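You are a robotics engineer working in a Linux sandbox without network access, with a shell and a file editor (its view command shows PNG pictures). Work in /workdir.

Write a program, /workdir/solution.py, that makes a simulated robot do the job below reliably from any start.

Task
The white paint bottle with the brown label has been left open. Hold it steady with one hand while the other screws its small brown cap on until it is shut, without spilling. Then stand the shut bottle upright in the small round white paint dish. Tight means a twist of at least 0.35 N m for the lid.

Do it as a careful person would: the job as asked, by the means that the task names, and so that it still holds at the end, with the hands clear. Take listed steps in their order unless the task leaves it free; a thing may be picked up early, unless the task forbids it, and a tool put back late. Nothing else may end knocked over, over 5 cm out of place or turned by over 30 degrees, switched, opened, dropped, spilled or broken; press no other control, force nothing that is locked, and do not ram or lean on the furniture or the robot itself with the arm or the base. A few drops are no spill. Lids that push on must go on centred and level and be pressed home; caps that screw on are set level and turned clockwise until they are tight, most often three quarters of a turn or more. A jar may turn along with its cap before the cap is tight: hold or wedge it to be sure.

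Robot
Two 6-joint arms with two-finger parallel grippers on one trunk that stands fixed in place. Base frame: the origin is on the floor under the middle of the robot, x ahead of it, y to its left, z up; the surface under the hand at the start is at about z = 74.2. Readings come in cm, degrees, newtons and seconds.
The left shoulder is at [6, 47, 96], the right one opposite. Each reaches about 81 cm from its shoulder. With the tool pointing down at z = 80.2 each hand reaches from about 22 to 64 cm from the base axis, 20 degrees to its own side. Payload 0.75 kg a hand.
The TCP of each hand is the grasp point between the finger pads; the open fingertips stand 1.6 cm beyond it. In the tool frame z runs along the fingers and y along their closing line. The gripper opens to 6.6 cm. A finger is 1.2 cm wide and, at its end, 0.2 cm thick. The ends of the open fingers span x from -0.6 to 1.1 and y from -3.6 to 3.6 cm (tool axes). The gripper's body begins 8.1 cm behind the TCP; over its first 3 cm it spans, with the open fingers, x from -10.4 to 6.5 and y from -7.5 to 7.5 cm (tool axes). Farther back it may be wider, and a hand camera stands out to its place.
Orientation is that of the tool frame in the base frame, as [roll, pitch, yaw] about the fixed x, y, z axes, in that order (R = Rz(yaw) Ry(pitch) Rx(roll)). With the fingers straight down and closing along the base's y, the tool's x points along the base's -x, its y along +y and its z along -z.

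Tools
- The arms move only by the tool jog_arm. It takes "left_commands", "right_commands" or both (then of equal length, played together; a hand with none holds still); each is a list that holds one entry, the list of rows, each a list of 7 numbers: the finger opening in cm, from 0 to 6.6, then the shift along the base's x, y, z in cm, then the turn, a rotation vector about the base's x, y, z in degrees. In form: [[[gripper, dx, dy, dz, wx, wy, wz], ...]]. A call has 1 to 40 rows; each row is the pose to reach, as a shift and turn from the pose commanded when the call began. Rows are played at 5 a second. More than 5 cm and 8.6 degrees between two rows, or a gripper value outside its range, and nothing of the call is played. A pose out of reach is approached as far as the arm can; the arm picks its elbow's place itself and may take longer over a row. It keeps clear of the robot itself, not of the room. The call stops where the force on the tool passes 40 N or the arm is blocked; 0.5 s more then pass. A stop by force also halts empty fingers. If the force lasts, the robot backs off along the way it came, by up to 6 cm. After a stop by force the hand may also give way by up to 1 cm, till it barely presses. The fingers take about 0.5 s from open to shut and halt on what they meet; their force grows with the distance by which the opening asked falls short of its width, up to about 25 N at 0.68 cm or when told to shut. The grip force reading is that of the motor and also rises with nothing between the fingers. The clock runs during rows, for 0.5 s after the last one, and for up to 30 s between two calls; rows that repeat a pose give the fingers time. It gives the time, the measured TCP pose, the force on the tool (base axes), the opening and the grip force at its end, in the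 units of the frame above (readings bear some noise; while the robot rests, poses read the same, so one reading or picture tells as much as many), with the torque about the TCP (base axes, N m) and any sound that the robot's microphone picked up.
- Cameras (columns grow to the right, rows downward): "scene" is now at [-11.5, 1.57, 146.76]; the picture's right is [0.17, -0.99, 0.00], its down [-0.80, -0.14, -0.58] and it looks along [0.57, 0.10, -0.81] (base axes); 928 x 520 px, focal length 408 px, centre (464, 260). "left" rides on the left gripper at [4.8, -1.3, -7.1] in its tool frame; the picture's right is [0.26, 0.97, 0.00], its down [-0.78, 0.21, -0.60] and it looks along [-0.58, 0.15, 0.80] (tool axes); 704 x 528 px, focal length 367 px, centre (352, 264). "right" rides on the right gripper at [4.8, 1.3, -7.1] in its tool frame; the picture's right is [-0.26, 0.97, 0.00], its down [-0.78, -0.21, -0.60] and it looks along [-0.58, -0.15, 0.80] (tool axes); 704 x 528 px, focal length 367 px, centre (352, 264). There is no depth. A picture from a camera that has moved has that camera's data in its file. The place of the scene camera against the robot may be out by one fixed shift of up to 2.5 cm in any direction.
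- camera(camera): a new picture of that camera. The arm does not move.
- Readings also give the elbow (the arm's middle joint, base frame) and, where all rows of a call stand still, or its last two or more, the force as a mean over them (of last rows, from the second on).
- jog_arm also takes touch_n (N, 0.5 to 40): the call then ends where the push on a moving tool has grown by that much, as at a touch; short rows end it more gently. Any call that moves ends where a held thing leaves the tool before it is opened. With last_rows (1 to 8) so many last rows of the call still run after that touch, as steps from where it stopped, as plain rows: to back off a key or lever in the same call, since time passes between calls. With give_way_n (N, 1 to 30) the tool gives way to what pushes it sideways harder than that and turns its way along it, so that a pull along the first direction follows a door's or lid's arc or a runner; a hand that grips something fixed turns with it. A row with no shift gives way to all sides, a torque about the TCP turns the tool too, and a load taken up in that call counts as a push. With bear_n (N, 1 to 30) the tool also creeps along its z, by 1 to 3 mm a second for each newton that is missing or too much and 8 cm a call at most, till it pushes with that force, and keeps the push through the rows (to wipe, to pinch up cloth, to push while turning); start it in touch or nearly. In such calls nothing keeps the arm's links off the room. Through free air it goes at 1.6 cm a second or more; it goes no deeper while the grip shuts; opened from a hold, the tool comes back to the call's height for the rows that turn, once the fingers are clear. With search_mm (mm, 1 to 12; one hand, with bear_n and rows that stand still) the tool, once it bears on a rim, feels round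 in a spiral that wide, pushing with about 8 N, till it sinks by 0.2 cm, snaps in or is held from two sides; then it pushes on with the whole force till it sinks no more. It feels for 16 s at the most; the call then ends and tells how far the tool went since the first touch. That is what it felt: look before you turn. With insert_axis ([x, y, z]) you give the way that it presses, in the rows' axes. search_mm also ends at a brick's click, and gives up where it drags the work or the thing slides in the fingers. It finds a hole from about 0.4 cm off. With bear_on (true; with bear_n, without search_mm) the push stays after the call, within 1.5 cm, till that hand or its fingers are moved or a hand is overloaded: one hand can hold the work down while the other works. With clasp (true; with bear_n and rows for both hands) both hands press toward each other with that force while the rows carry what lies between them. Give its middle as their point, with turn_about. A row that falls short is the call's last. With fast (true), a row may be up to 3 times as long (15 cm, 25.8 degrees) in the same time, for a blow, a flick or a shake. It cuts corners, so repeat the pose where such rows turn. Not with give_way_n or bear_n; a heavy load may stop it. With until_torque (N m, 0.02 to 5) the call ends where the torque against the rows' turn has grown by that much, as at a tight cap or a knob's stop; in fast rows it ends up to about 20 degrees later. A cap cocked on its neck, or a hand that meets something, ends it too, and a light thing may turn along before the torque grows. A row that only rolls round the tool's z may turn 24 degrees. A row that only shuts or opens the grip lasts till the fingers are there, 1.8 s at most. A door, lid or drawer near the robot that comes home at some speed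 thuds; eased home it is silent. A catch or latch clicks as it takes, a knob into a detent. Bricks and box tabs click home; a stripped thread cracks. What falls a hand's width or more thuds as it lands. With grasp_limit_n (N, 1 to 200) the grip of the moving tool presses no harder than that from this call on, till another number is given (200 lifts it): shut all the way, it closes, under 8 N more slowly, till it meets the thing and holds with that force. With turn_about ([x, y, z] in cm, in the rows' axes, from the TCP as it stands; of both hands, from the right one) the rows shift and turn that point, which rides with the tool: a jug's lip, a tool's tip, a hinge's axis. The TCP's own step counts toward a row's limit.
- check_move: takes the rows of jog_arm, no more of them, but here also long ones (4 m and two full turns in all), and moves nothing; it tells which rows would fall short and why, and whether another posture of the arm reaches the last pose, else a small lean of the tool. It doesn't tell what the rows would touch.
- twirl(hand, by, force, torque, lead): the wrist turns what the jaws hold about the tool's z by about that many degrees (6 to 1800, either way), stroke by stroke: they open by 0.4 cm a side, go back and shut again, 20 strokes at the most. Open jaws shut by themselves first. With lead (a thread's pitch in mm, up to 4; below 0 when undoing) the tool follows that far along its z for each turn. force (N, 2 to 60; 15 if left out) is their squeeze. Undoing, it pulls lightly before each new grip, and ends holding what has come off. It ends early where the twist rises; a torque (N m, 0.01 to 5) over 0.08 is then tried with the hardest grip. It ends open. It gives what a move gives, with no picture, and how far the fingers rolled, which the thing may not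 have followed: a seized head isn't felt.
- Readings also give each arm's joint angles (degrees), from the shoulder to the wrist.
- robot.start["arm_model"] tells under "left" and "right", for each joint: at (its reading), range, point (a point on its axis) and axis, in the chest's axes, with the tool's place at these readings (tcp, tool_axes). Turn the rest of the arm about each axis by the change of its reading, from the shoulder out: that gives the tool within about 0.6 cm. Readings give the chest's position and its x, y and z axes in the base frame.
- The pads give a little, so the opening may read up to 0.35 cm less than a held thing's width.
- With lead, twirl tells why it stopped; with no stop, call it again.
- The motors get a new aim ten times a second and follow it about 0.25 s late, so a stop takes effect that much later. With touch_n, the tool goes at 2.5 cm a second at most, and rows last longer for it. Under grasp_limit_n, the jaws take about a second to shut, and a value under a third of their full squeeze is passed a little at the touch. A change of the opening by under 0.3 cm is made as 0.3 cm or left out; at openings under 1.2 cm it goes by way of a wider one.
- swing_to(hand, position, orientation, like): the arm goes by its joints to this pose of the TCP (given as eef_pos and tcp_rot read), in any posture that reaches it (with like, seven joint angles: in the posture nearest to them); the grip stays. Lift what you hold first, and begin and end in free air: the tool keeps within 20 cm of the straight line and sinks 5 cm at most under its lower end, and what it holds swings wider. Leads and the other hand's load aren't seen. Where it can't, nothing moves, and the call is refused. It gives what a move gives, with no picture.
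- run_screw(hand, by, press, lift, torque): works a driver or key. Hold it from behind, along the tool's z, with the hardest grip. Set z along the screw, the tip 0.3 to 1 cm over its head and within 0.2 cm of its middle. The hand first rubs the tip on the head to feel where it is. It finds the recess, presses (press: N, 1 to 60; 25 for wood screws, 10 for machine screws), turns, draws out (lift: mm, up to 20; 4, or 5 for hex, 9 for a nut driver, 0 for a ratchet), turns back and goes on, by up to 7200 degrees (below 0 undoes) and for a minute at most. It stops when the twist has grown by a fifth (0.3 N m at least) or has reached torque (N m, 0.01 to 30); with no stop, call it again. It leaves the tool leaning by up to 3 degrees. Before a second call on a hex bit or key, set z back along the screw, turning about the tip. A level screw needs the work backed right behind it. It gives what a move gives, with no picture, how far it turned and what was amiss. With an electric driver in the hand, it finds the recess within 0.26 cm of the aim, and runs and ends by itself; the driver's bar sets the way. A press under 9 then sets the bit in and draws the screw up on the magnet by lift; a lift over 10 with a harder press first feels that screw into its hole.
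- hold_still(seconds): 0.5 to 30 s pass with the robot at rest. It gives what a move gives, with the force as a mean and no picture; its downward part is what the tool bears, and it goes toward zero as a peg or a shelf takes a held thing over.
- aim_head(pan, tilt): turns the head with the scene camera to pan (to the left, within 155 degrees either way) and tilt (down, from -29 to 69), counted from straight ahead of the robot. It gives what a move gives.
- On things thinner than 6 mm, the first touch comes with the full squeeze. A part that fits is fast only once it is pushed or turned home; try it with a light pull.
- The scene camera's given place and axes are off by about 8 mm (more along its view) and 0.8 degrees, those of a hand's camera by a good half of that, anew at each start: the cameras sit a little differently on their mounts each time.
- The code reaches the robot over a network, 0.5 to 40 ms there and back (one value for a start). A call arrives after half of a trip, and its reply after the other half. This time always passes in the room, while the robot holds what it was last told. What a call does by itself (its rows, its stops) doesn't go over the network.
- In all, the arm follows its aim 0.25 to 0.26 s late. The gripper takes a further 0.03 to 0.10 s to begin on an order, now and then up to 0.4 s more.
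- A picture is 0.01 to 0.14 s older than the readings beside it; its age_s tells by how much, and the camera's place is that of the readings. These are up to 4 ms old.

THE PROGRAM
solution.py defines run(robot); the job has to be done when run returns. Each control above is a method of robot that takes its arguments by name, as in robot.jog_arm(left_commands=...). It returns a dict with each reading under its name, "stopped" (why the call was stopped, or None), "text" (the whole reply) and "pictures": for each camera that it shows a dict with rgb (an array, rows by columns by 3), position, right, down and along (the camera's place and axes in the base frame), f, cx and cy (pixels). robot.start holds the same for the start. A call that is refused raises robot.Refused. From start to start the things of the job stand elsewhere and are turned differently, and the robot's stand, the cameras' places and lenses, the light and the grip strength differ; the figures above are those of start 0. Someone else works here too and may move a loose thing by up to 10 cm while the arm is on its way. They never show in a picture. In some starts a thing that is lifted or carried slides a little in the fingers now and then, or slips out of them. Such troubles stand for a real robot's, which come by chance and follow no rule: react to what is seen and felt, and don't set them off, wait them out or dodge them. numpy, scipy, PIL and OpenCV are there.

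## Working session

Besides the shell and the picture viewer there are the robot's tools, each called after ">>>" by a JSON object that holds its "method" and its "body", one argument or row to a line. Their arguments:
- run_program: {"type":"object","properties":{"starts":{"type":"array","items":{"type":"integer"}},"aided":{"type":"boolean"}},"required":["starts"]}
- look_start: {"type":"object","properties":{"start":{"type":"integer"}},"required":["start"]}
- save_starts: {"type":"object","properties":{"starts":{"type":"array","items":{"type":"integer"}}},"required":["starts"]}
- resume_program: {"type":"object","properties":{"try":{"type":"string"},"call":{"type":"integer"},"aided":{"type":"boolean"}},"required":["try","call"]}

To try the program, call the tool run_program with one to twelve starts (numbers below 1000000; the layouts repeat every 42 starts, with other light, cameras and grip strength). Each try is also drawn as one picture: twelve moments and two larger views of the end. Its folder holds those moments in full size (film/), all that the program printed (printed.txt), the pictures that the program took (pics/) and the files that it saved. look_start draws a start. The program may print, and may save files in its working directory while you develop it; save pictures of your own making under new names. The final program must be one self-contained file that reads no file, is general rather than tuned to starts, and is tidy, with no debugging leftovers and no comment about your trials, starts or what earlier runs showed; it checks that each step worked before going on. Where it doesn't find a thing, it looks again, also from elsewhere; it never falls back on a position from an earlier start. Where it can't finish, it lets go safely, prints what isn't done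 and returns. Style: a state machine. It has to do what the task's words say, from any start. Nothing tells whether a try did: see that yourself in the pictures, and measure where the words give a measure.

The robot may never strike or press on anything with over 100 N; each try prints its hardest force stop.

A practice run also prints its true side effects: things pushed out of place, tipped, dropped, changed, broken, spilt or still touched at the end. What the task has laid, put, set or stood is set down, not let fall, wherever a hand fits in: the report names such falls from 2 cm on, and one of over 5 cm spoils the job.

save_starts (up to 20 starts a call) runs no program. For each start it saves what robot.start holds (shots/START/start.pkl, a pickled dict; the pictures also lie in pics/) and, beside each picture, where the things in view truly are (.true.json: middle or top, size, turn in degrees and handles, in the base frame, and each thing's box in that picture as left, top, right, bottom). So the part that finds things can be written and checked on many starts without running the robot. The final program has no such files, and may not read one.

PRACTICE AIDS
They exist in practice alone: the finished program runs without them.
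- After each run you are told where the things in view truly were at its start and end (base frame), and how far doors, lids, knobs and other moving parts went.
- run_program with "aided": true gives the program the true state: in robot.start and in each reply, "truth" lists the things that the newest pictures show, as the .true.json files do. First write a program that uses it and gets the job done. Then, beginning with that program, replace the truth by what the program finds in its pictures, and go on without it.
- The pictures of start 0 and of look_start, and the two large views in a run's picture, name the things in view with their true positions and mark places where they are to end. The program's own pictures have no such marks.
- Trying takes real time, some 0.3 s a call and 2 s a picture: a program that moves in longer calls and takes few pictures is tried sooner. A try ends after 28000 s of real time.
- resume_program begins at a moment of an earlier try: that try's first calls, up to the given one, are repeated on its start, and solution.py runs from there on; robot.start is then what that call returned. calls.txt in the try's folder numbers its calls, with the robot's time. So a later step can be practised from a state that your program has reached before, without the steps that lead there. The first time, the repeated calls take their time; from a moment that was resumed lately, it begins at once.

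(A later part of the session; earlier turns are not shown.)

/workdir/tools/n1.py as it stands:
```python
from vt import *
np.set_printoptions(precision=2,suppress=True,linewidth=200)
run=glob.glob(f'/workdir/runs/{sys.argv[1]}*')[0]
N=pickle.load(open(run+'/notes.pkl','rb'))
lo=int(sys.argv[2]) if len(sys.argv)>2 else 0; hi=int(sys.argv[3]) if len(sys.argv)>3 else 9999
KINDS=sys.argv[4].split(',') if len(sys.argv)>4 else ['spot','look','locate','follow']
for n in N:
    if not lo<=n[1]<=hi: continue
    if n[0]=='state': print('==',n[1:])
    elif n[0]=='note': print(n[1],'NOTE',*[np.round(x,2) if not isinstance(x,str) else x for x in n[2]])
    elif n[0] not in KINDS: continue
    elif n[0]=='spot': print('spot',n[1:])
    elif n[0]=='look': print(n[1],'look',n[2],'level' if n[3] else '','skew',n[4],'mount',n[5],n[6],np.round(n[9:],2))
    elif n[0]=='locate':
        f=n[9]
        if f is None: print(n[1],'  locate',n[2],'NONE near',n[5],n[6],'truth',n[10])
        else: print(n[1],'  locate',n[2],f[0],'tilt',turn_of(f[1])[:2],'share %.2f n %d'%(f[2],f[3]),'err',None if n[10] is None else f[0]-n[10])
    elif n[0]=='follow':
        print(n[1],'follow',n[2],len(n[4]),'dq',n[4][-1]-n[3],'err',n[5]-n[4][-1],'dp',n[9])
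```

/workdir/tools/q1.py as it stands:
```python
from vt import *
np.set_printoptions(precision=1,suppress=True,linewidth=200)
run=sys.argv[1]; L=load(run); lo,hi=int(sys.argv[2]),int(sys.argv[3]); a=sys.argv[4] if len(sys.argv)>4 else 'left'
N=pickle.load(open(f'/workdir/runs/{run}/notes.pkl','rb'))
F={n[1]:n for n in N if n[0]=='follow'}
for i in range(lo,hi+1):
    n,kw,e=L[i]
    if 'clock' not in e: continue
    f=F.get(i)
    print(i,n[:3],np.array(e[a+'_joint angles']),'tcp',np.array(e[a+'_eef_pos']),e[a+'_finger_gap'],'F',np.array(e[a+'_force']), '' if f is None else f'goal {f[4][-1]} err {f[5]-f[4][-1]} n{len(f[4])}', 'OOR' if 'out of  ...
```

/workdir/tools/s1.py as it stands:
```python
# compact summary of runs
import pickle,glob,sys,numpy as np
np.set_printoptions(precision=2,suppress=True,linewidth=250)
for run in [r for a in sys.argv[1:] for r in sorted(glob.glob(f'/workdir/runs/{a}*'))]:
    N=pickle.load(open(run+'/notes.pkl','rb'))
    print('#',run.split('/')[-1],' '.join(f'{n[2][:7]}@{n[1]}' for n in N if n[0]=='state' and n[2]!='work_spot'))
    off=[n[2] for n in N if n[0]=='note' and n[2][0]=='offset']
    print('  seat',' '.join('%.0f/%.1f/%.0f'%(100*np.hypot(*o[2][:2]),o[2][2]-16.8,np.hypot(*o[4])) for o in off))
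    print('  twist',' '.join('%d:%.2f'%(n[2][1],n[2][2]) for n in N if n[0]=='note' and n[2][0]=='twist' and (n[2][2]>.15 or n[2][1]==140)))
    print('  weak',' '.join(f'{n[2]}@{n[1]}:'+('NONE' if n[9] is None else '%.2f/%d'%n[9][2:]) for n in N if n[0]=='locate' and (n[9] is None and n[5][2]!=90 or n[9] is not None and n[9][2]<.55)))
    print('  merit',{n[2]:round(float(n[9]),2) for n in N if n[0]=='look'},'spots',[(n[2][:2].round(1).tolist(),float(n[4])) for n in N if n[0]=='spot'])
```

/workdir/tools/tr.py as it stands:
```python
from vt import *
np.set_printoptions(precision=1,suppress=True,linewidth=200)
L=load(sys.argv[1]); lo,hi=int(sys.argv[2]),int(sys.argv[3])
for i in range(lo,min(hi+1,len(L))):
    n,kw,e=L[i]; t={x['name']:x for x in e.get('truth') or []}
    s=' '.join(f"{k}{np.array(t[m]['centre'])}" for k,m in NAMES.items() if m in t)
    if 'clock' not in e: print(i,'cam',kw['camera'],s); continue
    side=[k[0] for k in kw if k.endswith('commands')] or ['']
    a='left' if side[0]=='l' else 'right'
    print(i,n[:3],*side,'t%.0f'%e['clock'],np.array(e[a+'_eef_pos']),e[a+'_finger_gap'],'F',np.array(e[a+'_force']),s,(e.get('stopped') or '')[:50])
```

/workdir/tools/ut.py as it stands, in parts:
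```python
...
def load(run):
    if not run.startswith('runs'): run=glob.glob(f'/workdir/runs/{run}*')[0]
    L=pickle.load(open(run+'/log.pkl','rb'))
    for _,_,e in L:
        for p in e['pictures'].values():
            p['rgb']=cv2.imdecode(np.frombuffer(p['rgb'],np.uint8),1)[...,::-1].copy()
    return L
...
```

```bash
cd /workdir/tools && cat w4.py; python q1.py 032_start21 17 50 | cut -c1-230; python tr.py 032_start21 17 50 | cut -c1-150
```

```text
# work spot and way on all layouts, true places
from vt import *
from w1 import layout
np.set_printoptions(precision=1,suppress=True,linewidth=200)
class Rb: 
    Refused=Exception
def job_for(s):
    T=layout(s); b,d=T['sepia wash bottle'],T['paint dish']; c=T.get('lid')
    r=Rb(); r.start=pickle.load(open(f'/workdir/shots/{s}/start.pkl','rb')); j=Job(r)
    v=rawview(r.start['pictures']['scene']); v.axes=turn(room_turn(v,ROOM,[np.zeros(3)],1.))@v.axes
    f=locate(v,DISH,at_height(d,TABLE),6,0)
    if f is None or c is None: return None
    v.origin=v.origin+at_height(d,TABLE)-f.place
    j.bottle,j.dish,j.cap=(at_height(x,TABLE) for x in (b,d,c))
    j.table=FreeTable(v,ROOM,[(DISH,j.dish),(BOTTLE,j.bottle),(CAP,j.cap)]); return j
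def plan(j):
    spot=j.work_spot()
    if j.left.reaches(j.bottle+HOLD_HEIGHT*UP,HOLD_PITCH,57): arm=j.left; j.put_back[arm]=j.bottle+HOLD_HEIGHT*UP,pitched(6)
    else: arm=j.right; j.put_back[arm]=j.bottle+17*UP,pitched(min(arm.steepest_pitch(at_height(e,95),90,55) for e in (spot,j.bottle)))
    return spot,arm,*j.way_to(spot,arm)
if __name__=='__main__':
  for s in range(42):
    j=job_for(s)
    if j is None: print(s,'-'); continue
    spot,arm,corner,lift=plan(j)
    print(s,arm.side[0],'b',j.bottle[:2],'d',j.dish[:2],'c',j.cap[:2],'spot',spot[:2],'fl %.0f fr %.0f'%tuple(level_distance(spot,a.shoulder) for a in (j.left,j.right)),'straight',j.lift_for(j.bottle,spot),'corner',corner[:2],lift,'room %.1f'%j.table.room_at(corner))
17 jog [ 44.2  57.2   0.   77.6   0.6 -38.5   6.3] tcp [56.  -1.4 84. ] 6.6 F [-3.8  2.5  3. ] goal [ 44.   57.2  77.6   0.5 -38.6   6.3] err [ 0.2  0.1 -0.1  0.1  0.1 -0. ] n12 
18 jog [ 44.1  57.2   0.   77.6   0.2 -38.4   6.6] tcp [56.  -1.4 83.9] 5.53 F [-1.1 -0.4  2.1]  
20 jog [ 44.2  54.4   0.   79.3   0.3 -35.4   6.4] tcp [55.7 -1.3 85. ] 5.53 F [ 12.4 -12.3 -11.3] goal [ 44.2  52.6  79.4   0.5 -35.7   6.4] err [ 0.1  1.9 -0.1 -0.2  0.3 -0. ] n10 
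21 jog [ 44.   53.2   0.   79.7   0.4 -35.6   6.5] tcp [55.9 -1.2 86.2] 5.53 F [-0.9  3.1 -6.8] goal [ 44.2  52.6  79.4   0.5 -35.7   6.4] err [-0.1  0.6  0.3 -0.1  0.1  0.1] n7 
22 jog [ 44.3  53.1   0.   79.5   0.6 -35.5   6.3] tcp [55.8 -1.4 86.5] 5.53 F [-2.6  1.7 -6.1] goal [ 44.2  52.6  79.4   0.5 -35.7   6.4] err [ 0.1  0.5  0.1  0.1  0.2 -0.1] n4 
23 jog [ 43.9  51.5   0.   79.3   0.2 -35.9   6.5] tcp [56.3 -1.4 88.7] 4.13 F [ 1.  -0.9  0.8] goal [ 44.2  52.6  79.4   0.5 -35.7   6.4] err [-0.3 -1.1 -0.1 -0.3 -0.2  0.1] n3 
24 jog [ 43.9  51.5   0.   79.3   0.2 -36.2   6.5] tcp [56.3 -1.4 88.8] 3.87 F [-5.9  5.   4.5] goal [ 44.2  52.6  79.4   0.5 -35.7   6.4] err [-0.2 -1.1 -0.2 -0.3 -0.5  0.1] n5 
25 jog [ 44.1  51.5   0.   79.2   0.9 -36.4   6. ] tcp [56.3 -1.4 89. ] 3.77 F [ 3.1 -1.8  5.6] goal [ 44.2  52.6  79.4   0.5 -35.7   6.4] err [-0.1 -1.1 -0.2  0.4 -0.7 -0.4] n5 
26 jog [ 44.   51.5   0.   79.2   0.6 -36.5   6.3] tcp [56.3 -1.4 89. ] 3.76 F [-5.6  6.4  8.7] goal [ 44.2  52.6  79.4   0.5 -35.7   6.4] err [-0.1 -1.  -0.2  0.1 -0.8 -0.1] n6 
27 jog [ 44.   51.6   0.   78.9   0.3 -36.2   6.5] tcp [56.4 -1.5 89. ] 3.74 F [-10.2   9.9  10.8] goal [ 44.2  52.6  79.4   0.5 -35.7   6.4] err [-0.2 -1.  -0.5 -0.2 -0.5  0.1] n6 
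28 jog [ 44.1  51.7   0.   78.8   1.  -36.3   6.1] tcp [56.4 -1.5 89. ] 3.71 F [-7.5  7.3 10.8] goal [ 44.2  52.6  79.4   0.5 -35.7   6.4] err [-0.1 -0.9 -0.5  0.5 -0.6 -0.3] n6 
30 jog [ 44.1  49.1   0.   79.8   0.7 -31.6   6.4] tcp [56.2 -1.4 89.8] 2.95 F [-0.3  2.2  7.6] goal [ 44.   48.7  79.3   0.6 -31.7   6.4] err [ 0.1  0.5  0.4  0.1  0.2 -0. ] n6 
31 jog [ 44.3  49.1   0.   79.8   0.6 -31.6   6.5] tcp [56.  -1.7 89.8] 2.94 F [ 0.9 -1.8  5.6] goal [ 44.   48.7  79.3   0.6 -31.7   6.4] err [0.3 0.5 0.4 0.  0.2 0.1] n3 
32 jog [ 44.1  49.2   0.   79.7   0.4 -31.5   6.6] tcp [56.1 -1.5 89.8] 2.94 F [-8.9  9.   6.4] goal [ 44.   48.7  79.3   0.6 -31.7   6.4] err [ 0.1  0.5  0.3 -0.2  0.2  0.1] n4 
33 jog [ 44.1  49.2   0.   79.6   0.2 -31.5   6.8] tcp [56.2 -1.5 89.8] 2.94 F [-5.9  5.8  4.3] goal [ 44.   48.7  79.3   0.6 -31.7   6.4] err [ 0.1  0.6  0.2 -0.4  0.3  0.4] n3 
34 jog [ 43.9  49.2   0.   79.5   0.  -31.2   7. ] tcp [56.3 -1.4 89.8] 2.94 F [-3.1  2.5 -1. ] goal [ 44.   48.7  79.3   0.6 -31.7   6.4] err [-0.1  0.5  0.1 -0.6  0.5  0.6] n3 
35 jog [ 44.1  49.1   0.   79.1   0.4 -31.2   6.6] tcp [56.3 -1.6 90.2] 2.94 F [ 2.  -2.9  1.7] goal [ 44.   48.7  79.3   0.6 -31.7   6.4] err [ 0.1  0.5 -0.3 -0.2  0.5  0.2] n3 
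36 jog [ 44.1  48.8   0.   79.6   0.3 -31.3   6.7] tcp [56.2 -1.6 90.2] 2.94 F [-1.9  1.4  0.4] goal [ 44.   48.7  79.3   0.6 -31.7   6.4] err [ 0.1  0.1  0.2 -0.3  0.4  0.3] n2 
37 jog [ 44.   48.6   0.   79.6   0.6 -31.6   6.5] tcp [56.3 -1.5 90.5] 2.94 F [ 3.8 -5.1 -1.5] goal [ 44.   48.7  79.3   0.6 -31.7   6.4] err [ 0.  -0.   0.2  0.   0.2  0. ] n2 
38 jog [ 49.4  45.6   0.   84.9   0.2 -34.8   6.5] tcp [50.5 -4.8 91.4] 2.77 F [-1.4  0.9  3.6] goal [ 49.5  46.1  84.8   0.5 -34.6   6.4] err [-0.1 -0.5  0.1 -0.3 -0.2  0.1] n11 
40 jog [ 55.   44.5   0.   87.    1.  -35.8   5.7] tcp [45.  -8.2 91.4] 2.77 F [-7.6 12.7  6.5] goal [ 55.   45.1  87.    0.5 -35.8   6.4] err [ 0.  -0.6 -0.   0.5 -0.  -0.7] n10 
42 jog [ 59.8  45.9   0.   86.7   0.7 -36.2   4.2] tcp [ 40.1 -11.4  90.1] 3.38 F [ 11.1 -13.2  -1.7] goal [ 60.5  44.9  87.3   0.5 -35.9   6.4] err [-0.7  0.9 -0.6  0.2 -0.3 -2.2] n10 
43 jog [ 60.7  44.7   0.   87.4   1.1 -35.4   6.3] tcp [ 39.2 -11.7  90.7] 2.7 F [-0.2  1.6  4.1] goal [ 60.5  44.9  87.3   0.5 -35.9   6.4] err [ 0.3 -0.2  0.1  0.6  0.6 -0.1] n2 
45 jog [ 65.   47.9   0.   84.2   0.9 -39.    5.5] tcp [ 35.1 -15.   90.5] 2.7 F [ 10.1 -12.    4.7] goal [ 65.9  49.1  84.9   0.5 -37.7   6.4] err [-0.9 -1.2 -0.8  0.4 -1.3 -0.9] n11 
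46 jog [ 65.1  47.7   0.   84.4   0.9 -38.9   5.7] tcp [ 35.  -14.9  90.5] 2.7 F [ 11.  -12.1   8.3] goal [ 65.9  49.1  84.9   0.5 -37.7   6.4] err [-0.9 -1.3 -0.5  0.4 -1.2 -0.7] n5 
47 jog [ 65.2  47.7   0.   84.4   0.9 -38.9   5.5] tcp [ 34.9 -15.   90.5] 2.7 F [ 1.  11.4 16.8] goal [ 65.9  49.1  84.9   0.5 -37.7   6.4] err [-0.8 -1.3 -0.5  0.4 -1.2 -0.9] n5 
48 jog [ 65.1  47.8   0.   84.3   0.2 -38.9   5.9] tcp [ 34.8 -15.1  90.5] 2.7 F [ 6.4 -1.3 16. ] goal [ 65.9  49.1  84.9   0.5 -37.7   6.4] err [-0.8 -1.3 -0.6 -0.3 -1.2 -0.5] n4 
49 jog [ 65.2  47.7   0.   84.3   0.8 -38.8   5.7] tcp [ 34.8 -15.1  90.5] 2.7 F [11.8 -8.2 16.8] goal [ 65.9  49.1  84.9   0.5 -37.7   6.4] err [-0.7 -1.3 -0.6  0.3 -1.1 -0.7] n4 
50 jog [ 65.2  47.7   0.   84.4   0.7 -38.8   6.1] tcp [ 34.9 -15.   90.5] 2.7 F [ 0.2  1.2 -0.5]  
17 jog l t34 [56.  -1.4 84. ] 6.6 F [-3.8  2.5  3. ] b[54.9 -2.  82.6] c[50.9  5.7 75. ] d[40.  -6.2 75.4] 
18 jog l t38 [56.  -1.4 83.9] 5.53 F [-1.1 -0.4  2.1] b[54.7 -2.  82.6] c[50.9  5.7 75. ] d[40.  -6.2 75.4] 
19 cam left b[54.7 -2.  82.6] c[50.9  5.7 75. ] d[40.  -6.2 75.4]
20 jog l t41 [55.7 -1.3 85. ] 5.53 F [ 12.4 -12.3 -11.3] b[54.4 -1.8 83.6] c[50.9  5.7 75. ] d[40.  -6.2 75.4] 
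21 jog l t43 [55.9 -1.2 86.2] 5.53 F [-0.9  3.1 -6.8] b[54.6 -1.7 84.9] c[50.9  5.7 75. ] d[40.  -6.2 75.4] 
22 jog l t45 [55.8 -1.4 86.5] 5.53 F [-2.6  1.7 -6.1] b[54.5 -2.  85.2] c[50.9  5.7 75. ] d[40.  -6.2 75.4] 
23 jog l t48 [56.3 -1.4 88.7] 4.13 F [ 1.  -0.9  0.8] b[55.9 -2.8 82.6] c[50.9  5.7 75. ] d[40.  -6.2 75.4] 
24 jog l t50 [56.3 -1.4 88.8] 3.87 F [-5.9  5.   4.5] b[55.9 -2.8 82.6] c[50.9  5.7 75. ] d[40.  -6.2 75.4] 
25 jog l t52 [56.3 -1.4 89. ] 3.77 F [ 3.1 -1.8  5.6] b[55.9 -2.8 82.6] c[50.9  5.7 75. ] d[40.  -6.2 75.4] 
26 jog l t54 [56.3 -1.4 89. ] 3.76 F [-5.6  6.4  8.7] b[55.9 -2.9 82.6] c[50.9  5.7 75. ] d[40.  -6.2 75.4] 
27 jog l t56 [56.4 -1.5 89. ] 3.74 F [-10.2   9.9  10.8] b[56.  -2.9 82.6] c[50.9  5.7 75. ] d[40.  -6.2 75.4] 
28 jog l t59 [56.4 -1.5 89. ] 3.71 F [-7.5  7.3 10.8] b[56.  -2.9 82.6] c[50.9  5.7 75. ] d[40.  -6.2 75.4] 
29 cam left b[56.  -2.9 82.6] c[50.9  5.7 75. ] d[40.  -6.2 75.4]
30 jog l t61 [56.2 -1.4 89.8] 2.95 F [-0.3  2.2  7.6] b[55.8 -2.8 82.6] c[50.9  5.7 75. ] d[40.  -6.2 75.4] 
31 jog l t63 [56.  -1.7 89.8] 2.94 F [ 0.9 -1.8  5.6] b[55.6 -3.1 82.6] c[50.9  5.7 75. ] d[40.  -6.2 75.4] 
32 jog l t65 [56.1 -1.5 89.8] 2.94 F [-8.9  9.   6.4] b[55.8 -2.9 82.6] c[50.9  5.7 75. ] d[40.  -6.2 75.4] 
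33 jog l t67 [56.2 -1.5 89.8] 2.94 F [-5.9  5.8  4.3] b[55.8 -2.9 82.6] c[50.9  5.7 75. ] d[40.  -6.2 75.4] 
34 jog l t68 [56.3 -1.4 89.8] 2.94 F [-3.1  2.5 -1. ] b[55.9 -2.9 82.6] c[50.9  5.7 75. ] d[40.  -6.2 75.4] 
35 jog l t70 [56.3 -1.6 90.2] 2.94 F [ 2.  -2.9  1.7] b[55.9 -3.1 83. ] c[50.9  5.7 75. ] d[40.  -6.2 75.4] 
36 jog l t72 [56.2 -1.6 90.2] 2.94 F [-1.9  1.4  0.4] b[55.8 -3.  83.1] c[50.9  5.7 75. ] d[40.  -6.2 75.4] 
37 jog l t73 [56.3 -1.5 90.5] 2.94 F [ 3.8 -5.1 -1.5] b[56.  -3.  83.4] c[50.9  5.7 75. ] d[40.  -6.2 75.4] 
38 jog l t76 [50.5 -4.8 91.4] 2.77 F [-1.4  0.9  3.6] b[50.7 -6.2 82.7] c[50.9  5.7 75. ] d[40.  -6.2 75.4] 
39 cam left b[50.7 -6.2 82.7] c[50.9  5.7 75. ] d[40.  -6.2 75.4]
40 jog l t80 [45.  -8.2 91.4] 2.77 F [-7.6 12.7  6.5] b[45.2 -9.7 82.7] c[50.9  5.7 75. ] d[38.5 -6.1 75.4] 
41 cam left b[45.2 -9.7 82.7] c[50.9  5.7 75. ] d[38.5 -6.1 75.4]
42 jog l t83 [ 40.1 -11.4  90.1] 3.38 F [ 11.1 -13.2  -1.7] b[ 41.9 -11.9  82.8] c[50.9  5.7 75. ] d[37.7 -5.9 75.4] 
43 jog l t84 [ 39.2 -11.7  90.7] 2.7 F [-0.2  1.6  4.1] b[ 38.8 -13.5  82.7] c[50.9  5.7 75. ] d[37.1 -5.7 75.4] 
44 cam left b[ 38.8 -13.5  82.7] c[50.9  5.7 75. ] d[37.1 -5.7 75.4]
45 jog l t88 [ 35.1 -15.   90.5] 2.7 F [ 10.1 -12.    4.7] b[ 34.6 -16.6  82.6] c[50.9  5.7 75. ] d[37.1 -5.7 75.4] 
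46 jog l t90 [ 35.  -14.9  90.5] 2.7 F [ 11.  -12.1   8.3] b[ 34.5 -16.6  82.6] c[50.9  5.7 75. ] d[37.1 -5.7 75.4] 
47 jog l t92 [ 34.9 -15.   90.5] 2.7 F [ 1.  11.4 16.8] b[ 34.4 -16.6  82.6] c[50.9  5.7 75. ] d[37.1 -5.7 75.4] 
48 jog l t94 [ 34.8 -15.1  90.5] 2.7 F [ 6.4 -1.3 16. ] b[ 34.3 -16.7  82.7] c[50.9  5.7 75. ] d[37.1 -5.7 75.4] 
49 jog l t96 [ 34.8 -15.1  90.5] 2.7 F [11.8 -8.2 16.8] b[ 34.3 -16.7  82.7] c[50.9  5.7 75. ] d[37.1 -5.7 75.4] 
50 jog l t97 [ 34.9 -15.   90.5] 2.7 F [ 0.2  1.2 -0.5] b[ 34.3 -16.6  82.6] c[50.9  5.7 75. ] d[37.1 -5.7 75.4] stopped in row 5 (left hand): the for
```

```bash
cd /workdir/tools && python tr.py 032_start56 144 175 | cut -c1-150; python n1.py 032_start56 144 175 locate | cut -c1-150; cat > q3.py <<'E'
import pickle,glob,numpy as np
np.set_printoptions(precision=1,suppress=True,linewidth=200)
A={'left':[],'right':[]}
for r in sorted(glob.glob('/workdir/runs/03[12]*')):
    N=pickle.load(open(r+'/notes.pkl','rb'))
    for s in A:
        x=np.array([np.r_[n[6],n[7]] for n in N if n[0]=='follow' and n[2]==s])
        if len(x): print(r[14:],s[0],'rising',x[:,:6].min(0),x[:,:6].max(0),'falling',x[:,6:].min(0),x[:,6:].max(0))
E
python q3.py
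```

```text
144 jog l t254 [32.4  4.9 89.3] 6.59 F [ 0.4  1.2 -2.6] b[39.1 -5.4 82.6] c[39.1 -5.4 90.6] d[ 36.5 -18.   75.4] 
145 jog l t256 [ 32.4   5.  100.8] 6.59 F [ 1.5 -2.1 -0.4] b[39.1 -5.4 82.6] c[39.1 -5.4 90.6] d[ 36.5 -18.   75.4] 
146 jog l t260 [ 23.9   6.9 103.9] 6.59 F [ 0.4 -1.4 -0.1] b[39.1 -5.4 82.6] c[39.1 -5.4 90.6] d[ 36.5 -18.   75.4] 
147 cam left b[39.1 -5.4 82.6] c[39.1 -5.4 90.6] d[ 36.5 -18.   75.4]
148 jog r t263 [39.2 -5.3 93.6] 6.59 F [ -6.  -10.   -3.7] b[39.1 -5.4 82.6] c[39.1 -5.4 90.6] d[ 36.5 -18.   75.4] 
149 jog r t265 [39.2 -5.3 93.7] 6.59 F [ 9.  11.9  2.9] b[39.1 -5.4 82.6] c[39.1 -5.4 90.6] d[ 36.5 -18.   75.4] 
150 cam right b[39.1 -5.4 82.6] c[39.1 -5.4 90.6] d[ 36.5 -18.   75.4]
151 jog r t267 [39.1 -5.3 91.3] 6.59 F [0.5 0.7 0.3] b[39.1 -5.4 82.6] c[39.1 -5.4 90.6] d[ 36.5 -18.   75.4] 
152 jog r t269 [39.1 -5.3 91.2] 6.59 F [5.  5.9 3.2] b[39.1 -5.4 82.6] c[39.1 -5.4 90.6] d[ 36.5 -18.   75.4] 
153 jog r t270 [39.  -5.3 91. ] 6.59 F [-12.6 -14.8  -4.8] b[39.1 -5.4 82.6] c[39.1 -5.4 90.6] d[ 36.5 -18.   75.4] 
154 jog r t272 [39.  -5.3 91. ] 6.59 F [-7.  -9.1 -1.7] b[39.1 -5.4 82.6] c[39.1 -5.4 90.6] d[ 36.5 -18.   75.4] 
155 cam right b[39.1 -5.4 82.6] c[39.1 -5.4 90.6] d[ 36.5 -18.   75.4]
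156 jog r t275 [39.  -5.3 91. ] 3.24 F [-6.7 -8.3  0.9] b[39.1 -5.4 82.6] c[39.1 -5.4 90.6] d[ 36.5 -18.   75.4] 
157 cam left b[39.1 -5.4 82.6] c[39.1 -5.4 90.6] d[ 36.5 -18.   75.4]
158 jog r t277 [39.1 -5.4 91.6] 3.24 F [-2.8 -4.6 -4. ] b[39.1 -5.6 83.2] c[39.1 -5.5 91.2] d[ 36.5 -18.   75.4] 
159 jog r t279 [39.1 -5.3 91.7] 3.24 F [ -9.8 -11.4  -6.6] b[39.1 -5.4 83.3] c[39.1 -5.4 91.3] d[ 36.5 -18.   75.4] 
160 jog r t281 [38.6 -7.7 91.1] 3.24 F [ 5.9  7.1 -3.9] b[38.6 -7.9 82.7] c[38.6 -7.7 90.7] d[ 36.5 -18.   75.4] 
161 jog r t283 [38.4 -7.7 92.2] 3.27 F [ 4.9  5.9 -1.5] b[38.2 -8.2 82.6] c[38.2 -8.2 90.6] d[ 36.5 -18.   75.4] 
162 jog r t285 [38.3 -7.7 93.8] 3.27 F [ 4.7  5.6 -4.1] b[38.1 -8.2 84.3] c[38.1 -8.2 92.3] d[ 36.5 -18.   75.4] 
163 jog r t287 [38.4 -7.6 94.3] 3.27 F [ 8.3 11.2 -0.4] b[38.1 -8.1 84.8] c[38.1 -8.2 92.7] d[ 36.5 -18.   75.4] 
164 jog r t291 [ 35.9 -17.5  94.5] 3.27 F [-0.1 -0.2 -4.8] b[ 35.6 -17.9  84.9] c[ 35.6 -18.   92.9] d[ 36.4 -18.5  75.4] 
165 cam left b[ 35.6 -17.9  84.9] c[ 35.6 -18.   92.9] d[ 36.4 -18.5  75.4]
166 jog r t294 [ 37.2 -19.5  94.4] 3.27 F [-0.2  0.3 -5.3] b[ 36.9 -19.9  84.9] c[ 36.9 -19.9  92.8] d[ 36.4 -18.5  75.4] 
167 cam left b[ 36.9 -19.9  84.9] c[ 36.9 -19.9  92.8] d[ 36.4 -18.5  75.4]
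168 jog r t298 [ 37.5 -19.2  92.6] 3.27 F [ 4.8  3.1 13.4] b[ 37.1 -19.7  83. ] c[ 37.2 -19.6  91. ] d[ 36.6 -19.   75.4] 
169 jog r t301 [ 37.6 -19.1  92.6] 4.27 F [2.  2.5 0.9] b[ 37.  -19.8  83. ] c[ 37.  -19.8  91. ] d[ 36.6 -19.   75.4] 
170 jog r t306 [ 37.5 -19.2  98.6] 4.27 F [7.3 5.2 2.9] b[ 37.  -19.8  83. ] c[ 37.  -19.8  91. ] d[ 36.6 -19.   75.4] 
171 jog r t309 [ 37.5 -19.2  98.6] 6.56 F [ 0.2  0.3 -0.7] b[ 37.  -19.8  83. ] c[ 37.  -19.8  91. ] d[ 36.6 -19.   75.4] 
172 jog r t312 [ 27.9 -30.6 106.9] 6.56 F [-0.6  1.4  2.5] b[ 37.  -19.8  83. ] c[ 37.  -19.8  91. ] d[ 36.6 -19.   75.4] 
173 cam left b[ 37.  -19.8  83. ] c[ 37.  -19.8  91. ] d[ 36.6 -19.   75.4]
174 jog l t316 [ 28.   30.7 106.5] 6.59 F [ 4.9 -1.4  3.9] b[ 37.  -19.8  83. ] c[ 37.  -19.8  91. ] d[ 36.6 -19.   75.4] 
== (144, 'stand_in_dish', 253.6)
147   locate dish [ 35.92 -17.58  75.29] tilt [-0. -0.] share 0.99 n 89 err [-0.58  0.42  1.04]
150   locate cap [39.   -5.41 89.97] tilt [ 0. -0.] share 0.78 n 62 err [-0.1  -0.01  0.17]
155   locate cap [39.   -5.41 89.98] tilt [ 0. -0.] share 0.78 n 62 err [-0.1  -0.01  0.18]
157   locate dish [ 35.94 -17.57  75.33] tilt [-0. -0.] share 1.00 n 90 err [-0.56  0.43  1.08]
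165   locate bottle [ 35.42 -18.23  76.95] tilt [ 0. -0.] share 0.78 n 50 err [-0.18 -0.33  0.45]
165   locate dish [ 35.78 -18.09  75.27] tilt [-0.  0.] share 1.00 n 63 err [-0.62  0.41  1.02]
167   locate bottle [ 36.68 -20.06  77.02] tilt [ 0. -0.] share 0.70 n 45 err [-0.22 -0.16  0.52]
167   locate dish [ 35.8  -18.13  75.25] tilt [-0.  0.] share 1.00 n 65 err [-0.6   0.37  1.  ]
173   locate bottle [ 36.86 -20.06  75.06] tilt [-0. -0.] share 0.77 n 49 err [-0.14 -0.26  0.46]
173   locate cap [ 37.77 -21.98  89.53] tilt [-0. -0.] share 0.61 n 49 err [ 0.77 -2.18 -0.67]
173   locate bottle [ 36.86 -20.06  75.06] tilt [-0. -0.] share 0.77 n 49 err [-0.14 -0.26  0.46]
173   locate dish [ 36.06 -18.55  75.31] tilt [-0.  0.] share 1.00 n 64 err [-0.54  0.45  1.06]
== (173, 'finish', 312.1)
031_start15 l rising [-0.2 -0.1 -0.2 -0.4 -0.1 -0.5] [-0.1  1.4  0.  -0.1  0.1 -0. ] falling [ 0.1  1.5  0.7  0.   0.3 -0.1] [0.2 3.8 1.  0.5 0.7 0.4]
031_start15 r rising [-0.2 -0.2 -0.2 -0.2 -0.3 -0.3] [-0.1  1.1  0.1 -0.  -0.1 -0.2] falling [ 0.1  1.4  0.8  0.1  0.1 -0. ] [0.1 3.3 1.2 0.2 0.3 0.2]
031_start17 l rising [-0.2 -0.1 -0.2 -0.4 -0.1 -0.4] [ 0.1  1.1  0.2 -0.1  0.2  0.4] falling [ 0.1  1.5  0.6 -0.3  0.3  0.1] [0.5 3.1 1.5 0.3 0.6 0.5]
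031_start17 r rising [-0.2 -0.1 -0.3 -0.2 -0.3 -0.3] [-0.1  1.   0.  -0.1 -0.  -0.1] falling [0.1 1.5 0.4 0.1 0.2 0.1] [0.1 3.2 1.  0.2 0.4 0.2]
031_start21 l rising [-0.2 -0.1 -0.2 -0.4 -0.2 -0.4] [-0.   1.1  0.2 -0.   0.2 -0.2] falling [0.  1.1 0.6 0.1 0.3 0. ] [0.2 3.7 1.  0.2 0.6 0.3]
031_start21 r rising [-0.2 -0.2 -0.  -0.2 -0.1 -0.3] [-0.1  0.2  0.1 -0.1 -0.1 -0.1] falling [0.1 1.2 0.7 0.1 0.3 0.2] [0.2 2.2 0.9 0.2 0.4 0.3]
031_start23 l rising [-0.2 -0.1 -0.2 -0.2 -0.2 -0.5] [ 0.   1.2  0.2  0.5  0.2 -0.2] falling [ 0.1  1.5  0.7  0.1  0.2 -0.3] [0.3 3.7 1.1 0.6 0.6 0.2]
031_start23 r rising [-0.2 -0.3 -0.2 -0.1 -0.3 -0.3] [-0.1  0.6  0.1  0.  -0.1 -0.2] falling [0.  1.2 0.8 0.1 0.2 0. ] [0.2 2.9 1.2 0.3 0.4 0.2]
031_start24 l rising [-0.2 -0.  -0.2 -0.3 -0.1 -0.3] [-0.   1.1  0.1  0.   0.2  0.3] falling [ 0.   1.6  0.7 -0.1  0.3  0. ] [0.1 3.7 1.  0.3 0.5 0.4]
031_start24 r rising [-0.2 -0.4 -0.2 -0.2 -0.3 -0.4] [-0.1  1.   0.  -0.  -0.1 -0.1] falling [0.1 1.2 0.7 0.  0.1 0.1] [0.2 3.3 1.  0.2 0.4 0.3]
031_start27 l rising [-0.2 -0.1 -0.3 -0.3 -0.2 -0.6] [-0.   0.9  0.4  0.3  0.2 -0.1] falling [ 0.   1.7  0.4  0.1  0.3 -0.1] [0.2 3.7 1.1 0.4 0.6 0.3]
031_start27 r rising [-0.2 -0.1 -0.2 -0.5 -0.3 -0.2] [ 0.   0.5  0.2 -0.1 -0.1  0.2] falling [0.1 1.4 0.7 0.  0.  0.2] [0.2 3.2 1.1 0.1 0.3 0.4]
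031_start30 l rising [-0.2 -0.2 -0.3 -0.5 -0.2 -0.4] [-0.1  1.2  0.1  0.1  0.2  0.2] falling [ 0.   1.3  0.6 -0.1  0.3  0. ] [0.2 3.7 1.  0.5 0.6 0.4]
031_start30 r rising [-0.2 -0.3 -0.2 -0.2 -0.3 -0.3] [-0.1  1.1  0.1 -0.1 -0.1 -0.2] falling [0.1 1.3 0.5 0.  0.1 0.1] [0.2 3.3 1.2 0.2 0.3 0.2]
031_start34 l rising [-0.2 -0.2 -0.2 -0.3 -0.2 -0.3] [-0.1  0.7  0.1 -0.   0.3 -0. ] falling [ 0.1  1.4  0.6  0.   0.2 -0. ] [0.2 2.8 0.9 0.2 0.7 0.2]
031_start34 r rising [-0.2 -0.4 -0.2 -0.2 -0.2 -0.3] [-0.1  0.9  0.  -0.1 -0.  -0.1] falling [0.1 1.6 0.5 0.1 0.3 0. ] [0.1 3.6 0.9 0.2 0.4 0.2]
032_start21 l rising [-1.5 -5.1 -1.5 -0.4 -1.8 -1.4] [-0.1  1.1  0.2  0.2 -0.  -0.1] falling [-0.5  1.3 -0.1  0.1 -0.1 -0.6] [0.3 3.5 1.1 0.4 0.7 0.5]
032_start21 r rising [-0.2 -0.  -0.2 -0.2 -0.1 -0.2] [-0.1  0.2  0.  -0.1 -0.  -0.1] falling [0.1 1.4 0.6 0.  0.3 0.2] [0.2 2.2 0.8 0.1 0.5 0.3]
032_start56 l rising [-0.2 -0.2 -0.2 -0.3 -0.3 -0.3] [-0.1  1.3  0.2 -0.   0.1  0.1] falling [ 0.   1.6  0.6 -0.1  0.2 -0. ] [0.2 3.6 1.2 0.2 0.7 0.3]
032_start56 r rising [-0.2 -0.2 -0.3 -0.2 -0.1 -0.2] [-0.1  0.9  0.1 -0.1  0.  -0. ] falling [ 0.1  1.4  0.5 -0.   0.2  0.2] [0.1 3.3 0.9 0.1 0.5 0.4]
032_start60 l rising [-0.2 -0.2 -0.2 -0.3 -0.1 -0.3] [-0.1  0.6  0.   0.1 -0.  -0. ] falling [ 0.1  1.6  0.6 -0.1  0.3  0.2] [0.2 2.6 0.8 0.2 0.5 0.5]
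032_start60 r rising [-0.2 -0.2 -0.2 -0.2 -0.6 -0.4] [-0.1  0.8  0.1 -0.1 -0.  -0.1] falling [0.1 1.4 0.8 0.1 0.1 0. ] [0.1 3.4 1.1 0.2 0.5 0.2]
032_start62 l rising [-0.2 -0.1 -1.8 -0.4 -0.1 -0.5] [0.2 1.4 0.3 0.2 0.7 0.1] falling [ 0.1  1.6 -0.5 -0.2  0.3  0. ] [0.6 4.3 1.6 0.4 0.9 0.9]
032_start67 l rising [-0.2 -0.1 -0.2 -0.3 -0.2 -0.4] [-0.1  1.1  0.1 -0.   0.   0. ] falling [ 0.   1.5  0.6 -0.1  0.3 -0.1] [0.2 2.8 1.  0.4 0.5 0.5]
032_start68 l rising [-0.2 -0.1 -0.2 -0.4 -0.1 -0.3] [0.  1.1 0.1 0.  0.1 0.1] falling [ 0.   1.6  0.6 -0.1  0.3 -0. ] [0.2 3.7 1.  0.2 0.7 0.4]
032_start68 r rising [-0.2 -0.3 -0.3 -0.5 -0.4 -3.4] [ 0.   0.6  0.4 -0.1  0.1 -0.2] falling [ 0.1  1.5  0.2 -0.1 -0.1 -1.8] [0.4 3.2 1.1 0.2 0.5 0.3]
032_start70 l rising [-0.2 -0.1 -0.3 -0.3 -0.2 -0.5] [-0.   1.1  0.1  0.1  0.1 -0.1] falling [0.1 1.6 0.5 0.  0.2 0. ] [0.2 3.5 1.  0.4 0.7 0.4]
032_start70 r rising [-0.3 -0.3 -0.3 -0.2 -0.3 -0.5] [-0.1  0.8  0.3 -0.1 -0.1 -0.1] falling [ 0.1  1.4  0.5  0.   0.  -0.1] [0.2 3.2 1.  0.3 0.3 0.2]
032_start74 l rising [-0.2 -0.3 -0.2 -0.5 -0.2 -0.4] [-0.1  0.8  0.2  0.1  0.1 -0.1] falling [ 0.   1.6  0.7  0.   0.2 -0.1] [0.2 3.  1.3 0.3 0.6 0.6]
032_start74 r rising [-0.2 -0.1 -0.2 -0.3 -0.3 -0.3] [-0.1  1.   0.1 -0.1 -0.  -0.1] falling [0.1 1.6 0.5 0.1 0.1 0.1] [0.2 3.5 0.8 0.1 0.3 0.3]
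032_start75 l rising [-0.2 -0.1 -0.1 -0.5 -0.3 -0.3] [-0.1  1.   0.1  0.   0.1  0.3] falling [ 0.   1.6  0.6 -0.2  0.3 -0. ] [0.1 3.  0.9 0.2 0.7 0.4]
032_start75 r rising [-0.2 -0.4 -0.3 -0.2 -0.2 -0.3] [-0.1  1.1  0.1 -0.1 -0.1 -0.2] falling [0.1 1.5 0.5 0.1 0.3 0.1] [0.2 3.5 0.9 0.3 0.4 0.2]
032_start79 l rising [-0.3 -0.3 -0.2 -0.2 -0.3 -0.5] [-0.   0.8  0.3  0.2  0.1 -0.1] falling [ 0.   1.8  0.4  0.1  0.1 -0.1] [0.2 3.3 1.1 0.3 0.6 0.2]
032_start79 r rising [-0.2 -0.2 -0.3 -0.2 -0.3 -0.2] [-0.1  1.   0.  -0.1  0.  -0.1] falling [0.  1.3 0.7 0.1 0.2 0.1] [0.2 3.4 1.1 0.2 0.5 0.3]
032_start82 l rising [-0.2 -0.1 -0.2 -0.5 -0.3 -0.3] [-0.   1.3  0.1 -0.  -0.   0.1] falling [-0.   1.6  0.6 -0.   0.1  0.1] [0.1 3.6 0.9 0.2 0.6 0.6]
032_start82 r rising [-0.2 -0.3 -0.1 -0.2 -0.4 -0.4] [-0.1  0.7  0.3 -0.1 -0.1 -0.1] falling [0.1 1.4 0.6 0.1 0.1 0.1] [0.2 3.2 1.1 0.2 0.4 0.2]
032_start83 l rising [-0.2 -0.1 -0.1 -0.1 -0.1 -0.4] [-0.1  0.6  0.1  0.5  0.1 -0.2] falling [ 0.1  1.6  0.5  0.1  0.3 -0.3] [0.1 2.7 0.9 0.6 0.5 0.2]
032_start83 r rising [-0.2 -0.2 -0.6 -0.2 -0.1 -0.3] [-0.1  1.   0.  -0.1  0.1 -0.1] falling [0.1 1.5 0.4 0.1 0.3 0.1] [0.2 3.3 0.8 0.2 0.6 0.3]
```

```bash
cd /workdir/tools && python s1.py 030 031 032 | grep -E '^#|twist' | paste - - | awk '{printf "%s", $2; f=0; for(i=3;i<=NF;i++){ if($i=="twist") f=1; else if(f) printf " %s",$i}; print ""}' | cut -c1-170; python w4.py | cut -c1-130
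```

```text
030_start13 140:0.13 120:0.55 126:0.67
030_start23 140:0.11 40:0.19 120:0.56 126:0.72
030_start31 140:0.06 120:0.53 126:0.71
030_start34 140:0.02 120:0.49 126:0.69
030_start35 140:0.06 120:0.48 126:0.65
030_start36 140:0.04 120:0.47 126:0.63
030_start4 140:0.05 120:0.46 126:0.66
030_start8 140:0.08 140:0.63
031_start15 140:0.08 120:0.53 126:0.57 132:0.35 138:0.57 144:0.62 150:0.64
031_start17 140:0.02 120:0.52 126:0.54 132:0.65
031_start21
031_start23 140:0.05 120:0.47 126:0.61 132:0.79
031_start24 140:0.04 120:0.45 126:0.59 132:0.57 138:0.74
031_start27 140:0.03 120:0.48 126:0.61 132:0.59 138:0.71
031_start30 140:0.03 120:0.55 126:0.66
031_start34 140:0.09 120:0.48 126:0.63
032_start21
032_start56 140:0.09 120:0.52 126:0.71
032_start60 140:0.05 120:0.17 140:0.66
032_start62
032_start67
032_start68 140:0.03 120:0.41 126:0.58 152:0.72
032_start70 140:0.07 120:0.49 126:0.67
032_start74 140:0.06 120:0.53 126:0.68
032_start75 140:0.11 120:0.50 126:0.67
032_start79 140:0.08 120:0.55 126:0.66
032_start82 140:0.08 120:0.49 126:0.62 132:0.64
032_start83 140:0.07 120:0.51 126:0.62 132:0.56 138:0.71
0 l b [48.2  7.7] d [ 27.5 -11.2] c [58.  12.7] spot [39.  -5.5] fl 62 fr 53 straight 1.0 corner [43.6  1.1] 1.0 room 11.1
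1 l b [44.3 -7.2] d [ 30.1 -13.9] c [54.4  9.2] spot [39.  -5.5] fl 62 fr 53 straight 1.0 corner [41.6 -6.3] 1.0 room 9.1
2 l b [48.  -1.9] d [ 35.7 -15.3] c [50.9  5.7] spot [36.5 -3.5] fl 59 fr 53 straight 1.0 corner [42.2 -2.7] 1.0 room 10.7
3 l b [38.3 -0.2] d [ 29.2 -18.7] c [54.4  9.2] spot [35.5 -3. ] fl 58 fr 53 straight 1.0 corner [36.  -2.5] 1.0 room 7.7
4 l b [47.9 -4.9] d [ 24.9 -15.4] c [50.9  5.7] spot [39.  -5.5] fl 62 fr 53 straight 1.0 corner [43.5 -5.2] 1.0 room 8.1
5 l b [52.7  2.1] d [24.5 -8.1] c [40.3  2.1] spot [ 34.5 -11. ] fl 65 fr 46 straight 1.0 corner [43.6 -4.5] 1.0 room 3.5
6 -
7 l b [57.1 -0.5] d [ 28.1 -14.4] c [54.4  9.2] spot [39.  -5.5] fl 62 fr 53 straight 1.0 corner [48. -3.] 1.0 room 6.4
8 -
9 l b [54.7  3.4] d [ 36.7 -23.1] c [61.5  9.2] spot [39.  -5.5] fl 62 fr 53 straight 1.0 corner [46.9 -1.1] 1.0 room 9.4
10 l b [49.1 13.9] d [39.3 -7.2] c [58.  12.7] spot [32.  -0.5] fl 54 fr 53 straight 1.0 corner [40.5  6.7] 1.0 room 4.9
11 l b [37.7  0.2] d [ 32.9 -15.9] c [50.9  5.7] spot [35.5 -3. ] fl 58 fr 53 straight 1.0 corner [36.6 -1.4] 1.0 room 7.4
12 l b [53.2  5.4] d [35.6  0.4] c [58.  12.8] spot [42.5 -8.5] fl 66 fr 53 straight 1.0 corner [47.9 -1.5] 1.0 room 7.6
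13 l b [45.4 10.6] d [ 35.2 -11.3] c [54.4  9.2] spot [33.5 -1. ] fl 55 fr 54 straight 1.0 corner [39.5  4.8] 1.0 room 5.0
14 l b [44.2 -4.7] d [ 36.5 -18. ] c [50.9  5.7] spot [39.  -5.5] fl 62 fr 53 straight 1.0 corner [41.6 -5.1] 1.0 room 9.5
15 l b [50.5 -4.9] d [31.1 -5.8] c [54.4  9.2] spot [42. -8.] fl 66 fr 53 straight 1.0 corner [46.2 -6.5] 1.0 room 4.7
16 l b [64.2 13.7] d [33.5 -5.1] c [54.4  9.2] spot [43.5 -9.5] fl 68 fr 53 straight 2.6 corner [59.5  5. ] 1.0 room 4.5
17 l b [44.   8.3] d [35.4 -7.8] c [50.9  5.7] spot [ 31.5 -18. ] fl 70 fr 39 straight 3.3 corner [37.8 -4.8] 3.3 room 10.6
18 l b [34.9  0.2] d [ 32.7 -18.5] c [54.4  9.2] spot [34.9  0.2] fl 55 fr 55 straight 1.0 corner [34.9  0.2] 1.0 room 5.5
19 l b [64.4 11.8] d [ 46.8 -11.2] c [58.   5.7] spot [37.5 -4.5] fl 60 fr 53 straight 2.6 corner [56.  12.5] 1.0 room 6.8
20 l b [ 34.2 -20.7] d [ 24.4 -11.8] c [54.4  9.2] spot [35.5 -7.5] fl 62 fr 49 straight 1.0 corner [ 34.9 -14.1] 1.0 room 7.9
21 l b [54.9 -2. ] d [40.  -6.2] c [50.9  5.7] spot [ 32. -14.] fl 66 fr 42 straight 3.3 corner [43.5 -8. ] 3.3 room 6.1
22 l b [45.4  1.1] d [ 26.9 -15.8] c [58.  12.7] spot [39.  -5.5] fl 62 fr 53 straight 1.0 corner [42.2 -2.2] 1.0 room 11.1
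23 l b [61.   3.9] d [39.5 -3.2] c [54.4  9.2] spot [ 32.  -11.5] fl 64 fr 44 straight 3.3 corner [ 42.5 -14. ] 1.0 room 3.0
24 l b [59.5  2.9] d [39.7 -6. ] c [54.4  9.2] spot [ 32.  -14.5] fl 67 fr 42 straight 3.3 corner [45.8 -5.8] 3.3 room 6.5
25 l b [ 38.8 -17.9] d [ 25.4 -24.5] c [50.9  5.7] spot [33.5 -8.5] fl 62 fr 47 straight 1.0 corner [ 36.1 -13.2] 1.0 room 8.1
26 l b [59.   2.6] d [ 36.1 -11.5] c [50.9  5.7] spot [33. -1.] fl 55 fr 53 straight 2.6 corner [52. -1.] 1.0 room 5.0
27 l b [54.  -1.4] d [38.  -5.3] c [58.  12.7] spot [ 36.  -15.5] fl 69 fr 44 straight 3.3 corner [ 36.  -15.5] 3.3 room 5.0
28 l b [ 44.7 -14. ] d [ 34.6 -21.1] c [50.9  5.7] spot [38. -6.] fl 62 fr 52 straight 1.0 corner [38. -6.] 1.0 room 11.6
29 r b [ 39.9 -25. ] d [ 26.3 -19.1] c [54.4  2.1] spot [33.5 -8.5] fl 62 fr 47 straight 1.0 corner [ 36.7 -16.8] 1.0 room 9.7
30 l b [65.9 12.7] d [36.2 -6.8] c [54.4  9.2] spot [ 32. -17.] fl 69 fr 40 straight 3.3 corner [ 41. -16.] 1.0 room 2.7
31 l b [49.1 13.8] d [ 33.2 -15.8] c [58.  12.7] spot [37. -4.] fl 60 fr 53 straight 1.0 corner [43.   4.9] 1.0 room 7.5
32 l b [40.3  0.2] d [26.7 -7.8] c [54.4  9.2] spot [38. -5.] fl 61 fr 53 straight 1.0 corner [39.1 -2.4] 1.0 room 10.4
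33 -
34 l b [45.8 12.4] d [39.2  1.3] c [58.  12.7] spot [33.  -8.5] fl 62 fr 47 straight 3.3 corner [39.4  2. ] 3.3 room 7.0
35 r b [ 44.3 -19.4] d [ 30.6 -14.6] c [61.5  9.2] spot [38.5 -5.5] fl 62 fr 53 straight 1.0 corner [ 41.4 -12.4] 1.0 room 9.4
36 l b [64.7  9.8] d [40.4 -2.8] c [58.   5.7] spot [ 32.  -10.5] fl 63 fr 45 straight 3.3 corner [ 43.5 -14. ] 2.6 room 6.8
37 -
38 l b [50.4 -0.3] d [ 33.7 -19.6] c [54.4  9.2] spot [39.  -5.5] fl 62 fr 53 straight 1.0 corner [44.7 -2.9] 1.0 room 9.3
39 l b [54.4 -3.3] d [ 26.4 -12.7] c [54.4  9.2] spot [39.  -5.5] fl 62 fr 53 straight 1.0 corner [46.7 -4.4] 1.0 room 6.4
40 l b [49.6 -6.9] d [ 38.3 -13.4] c [58.  12.7] spot [34.5 -2. ] fl 57 fr 53 straight 1.0 corner [42.  -4.5] 1.0 room 10.6
41 -
```

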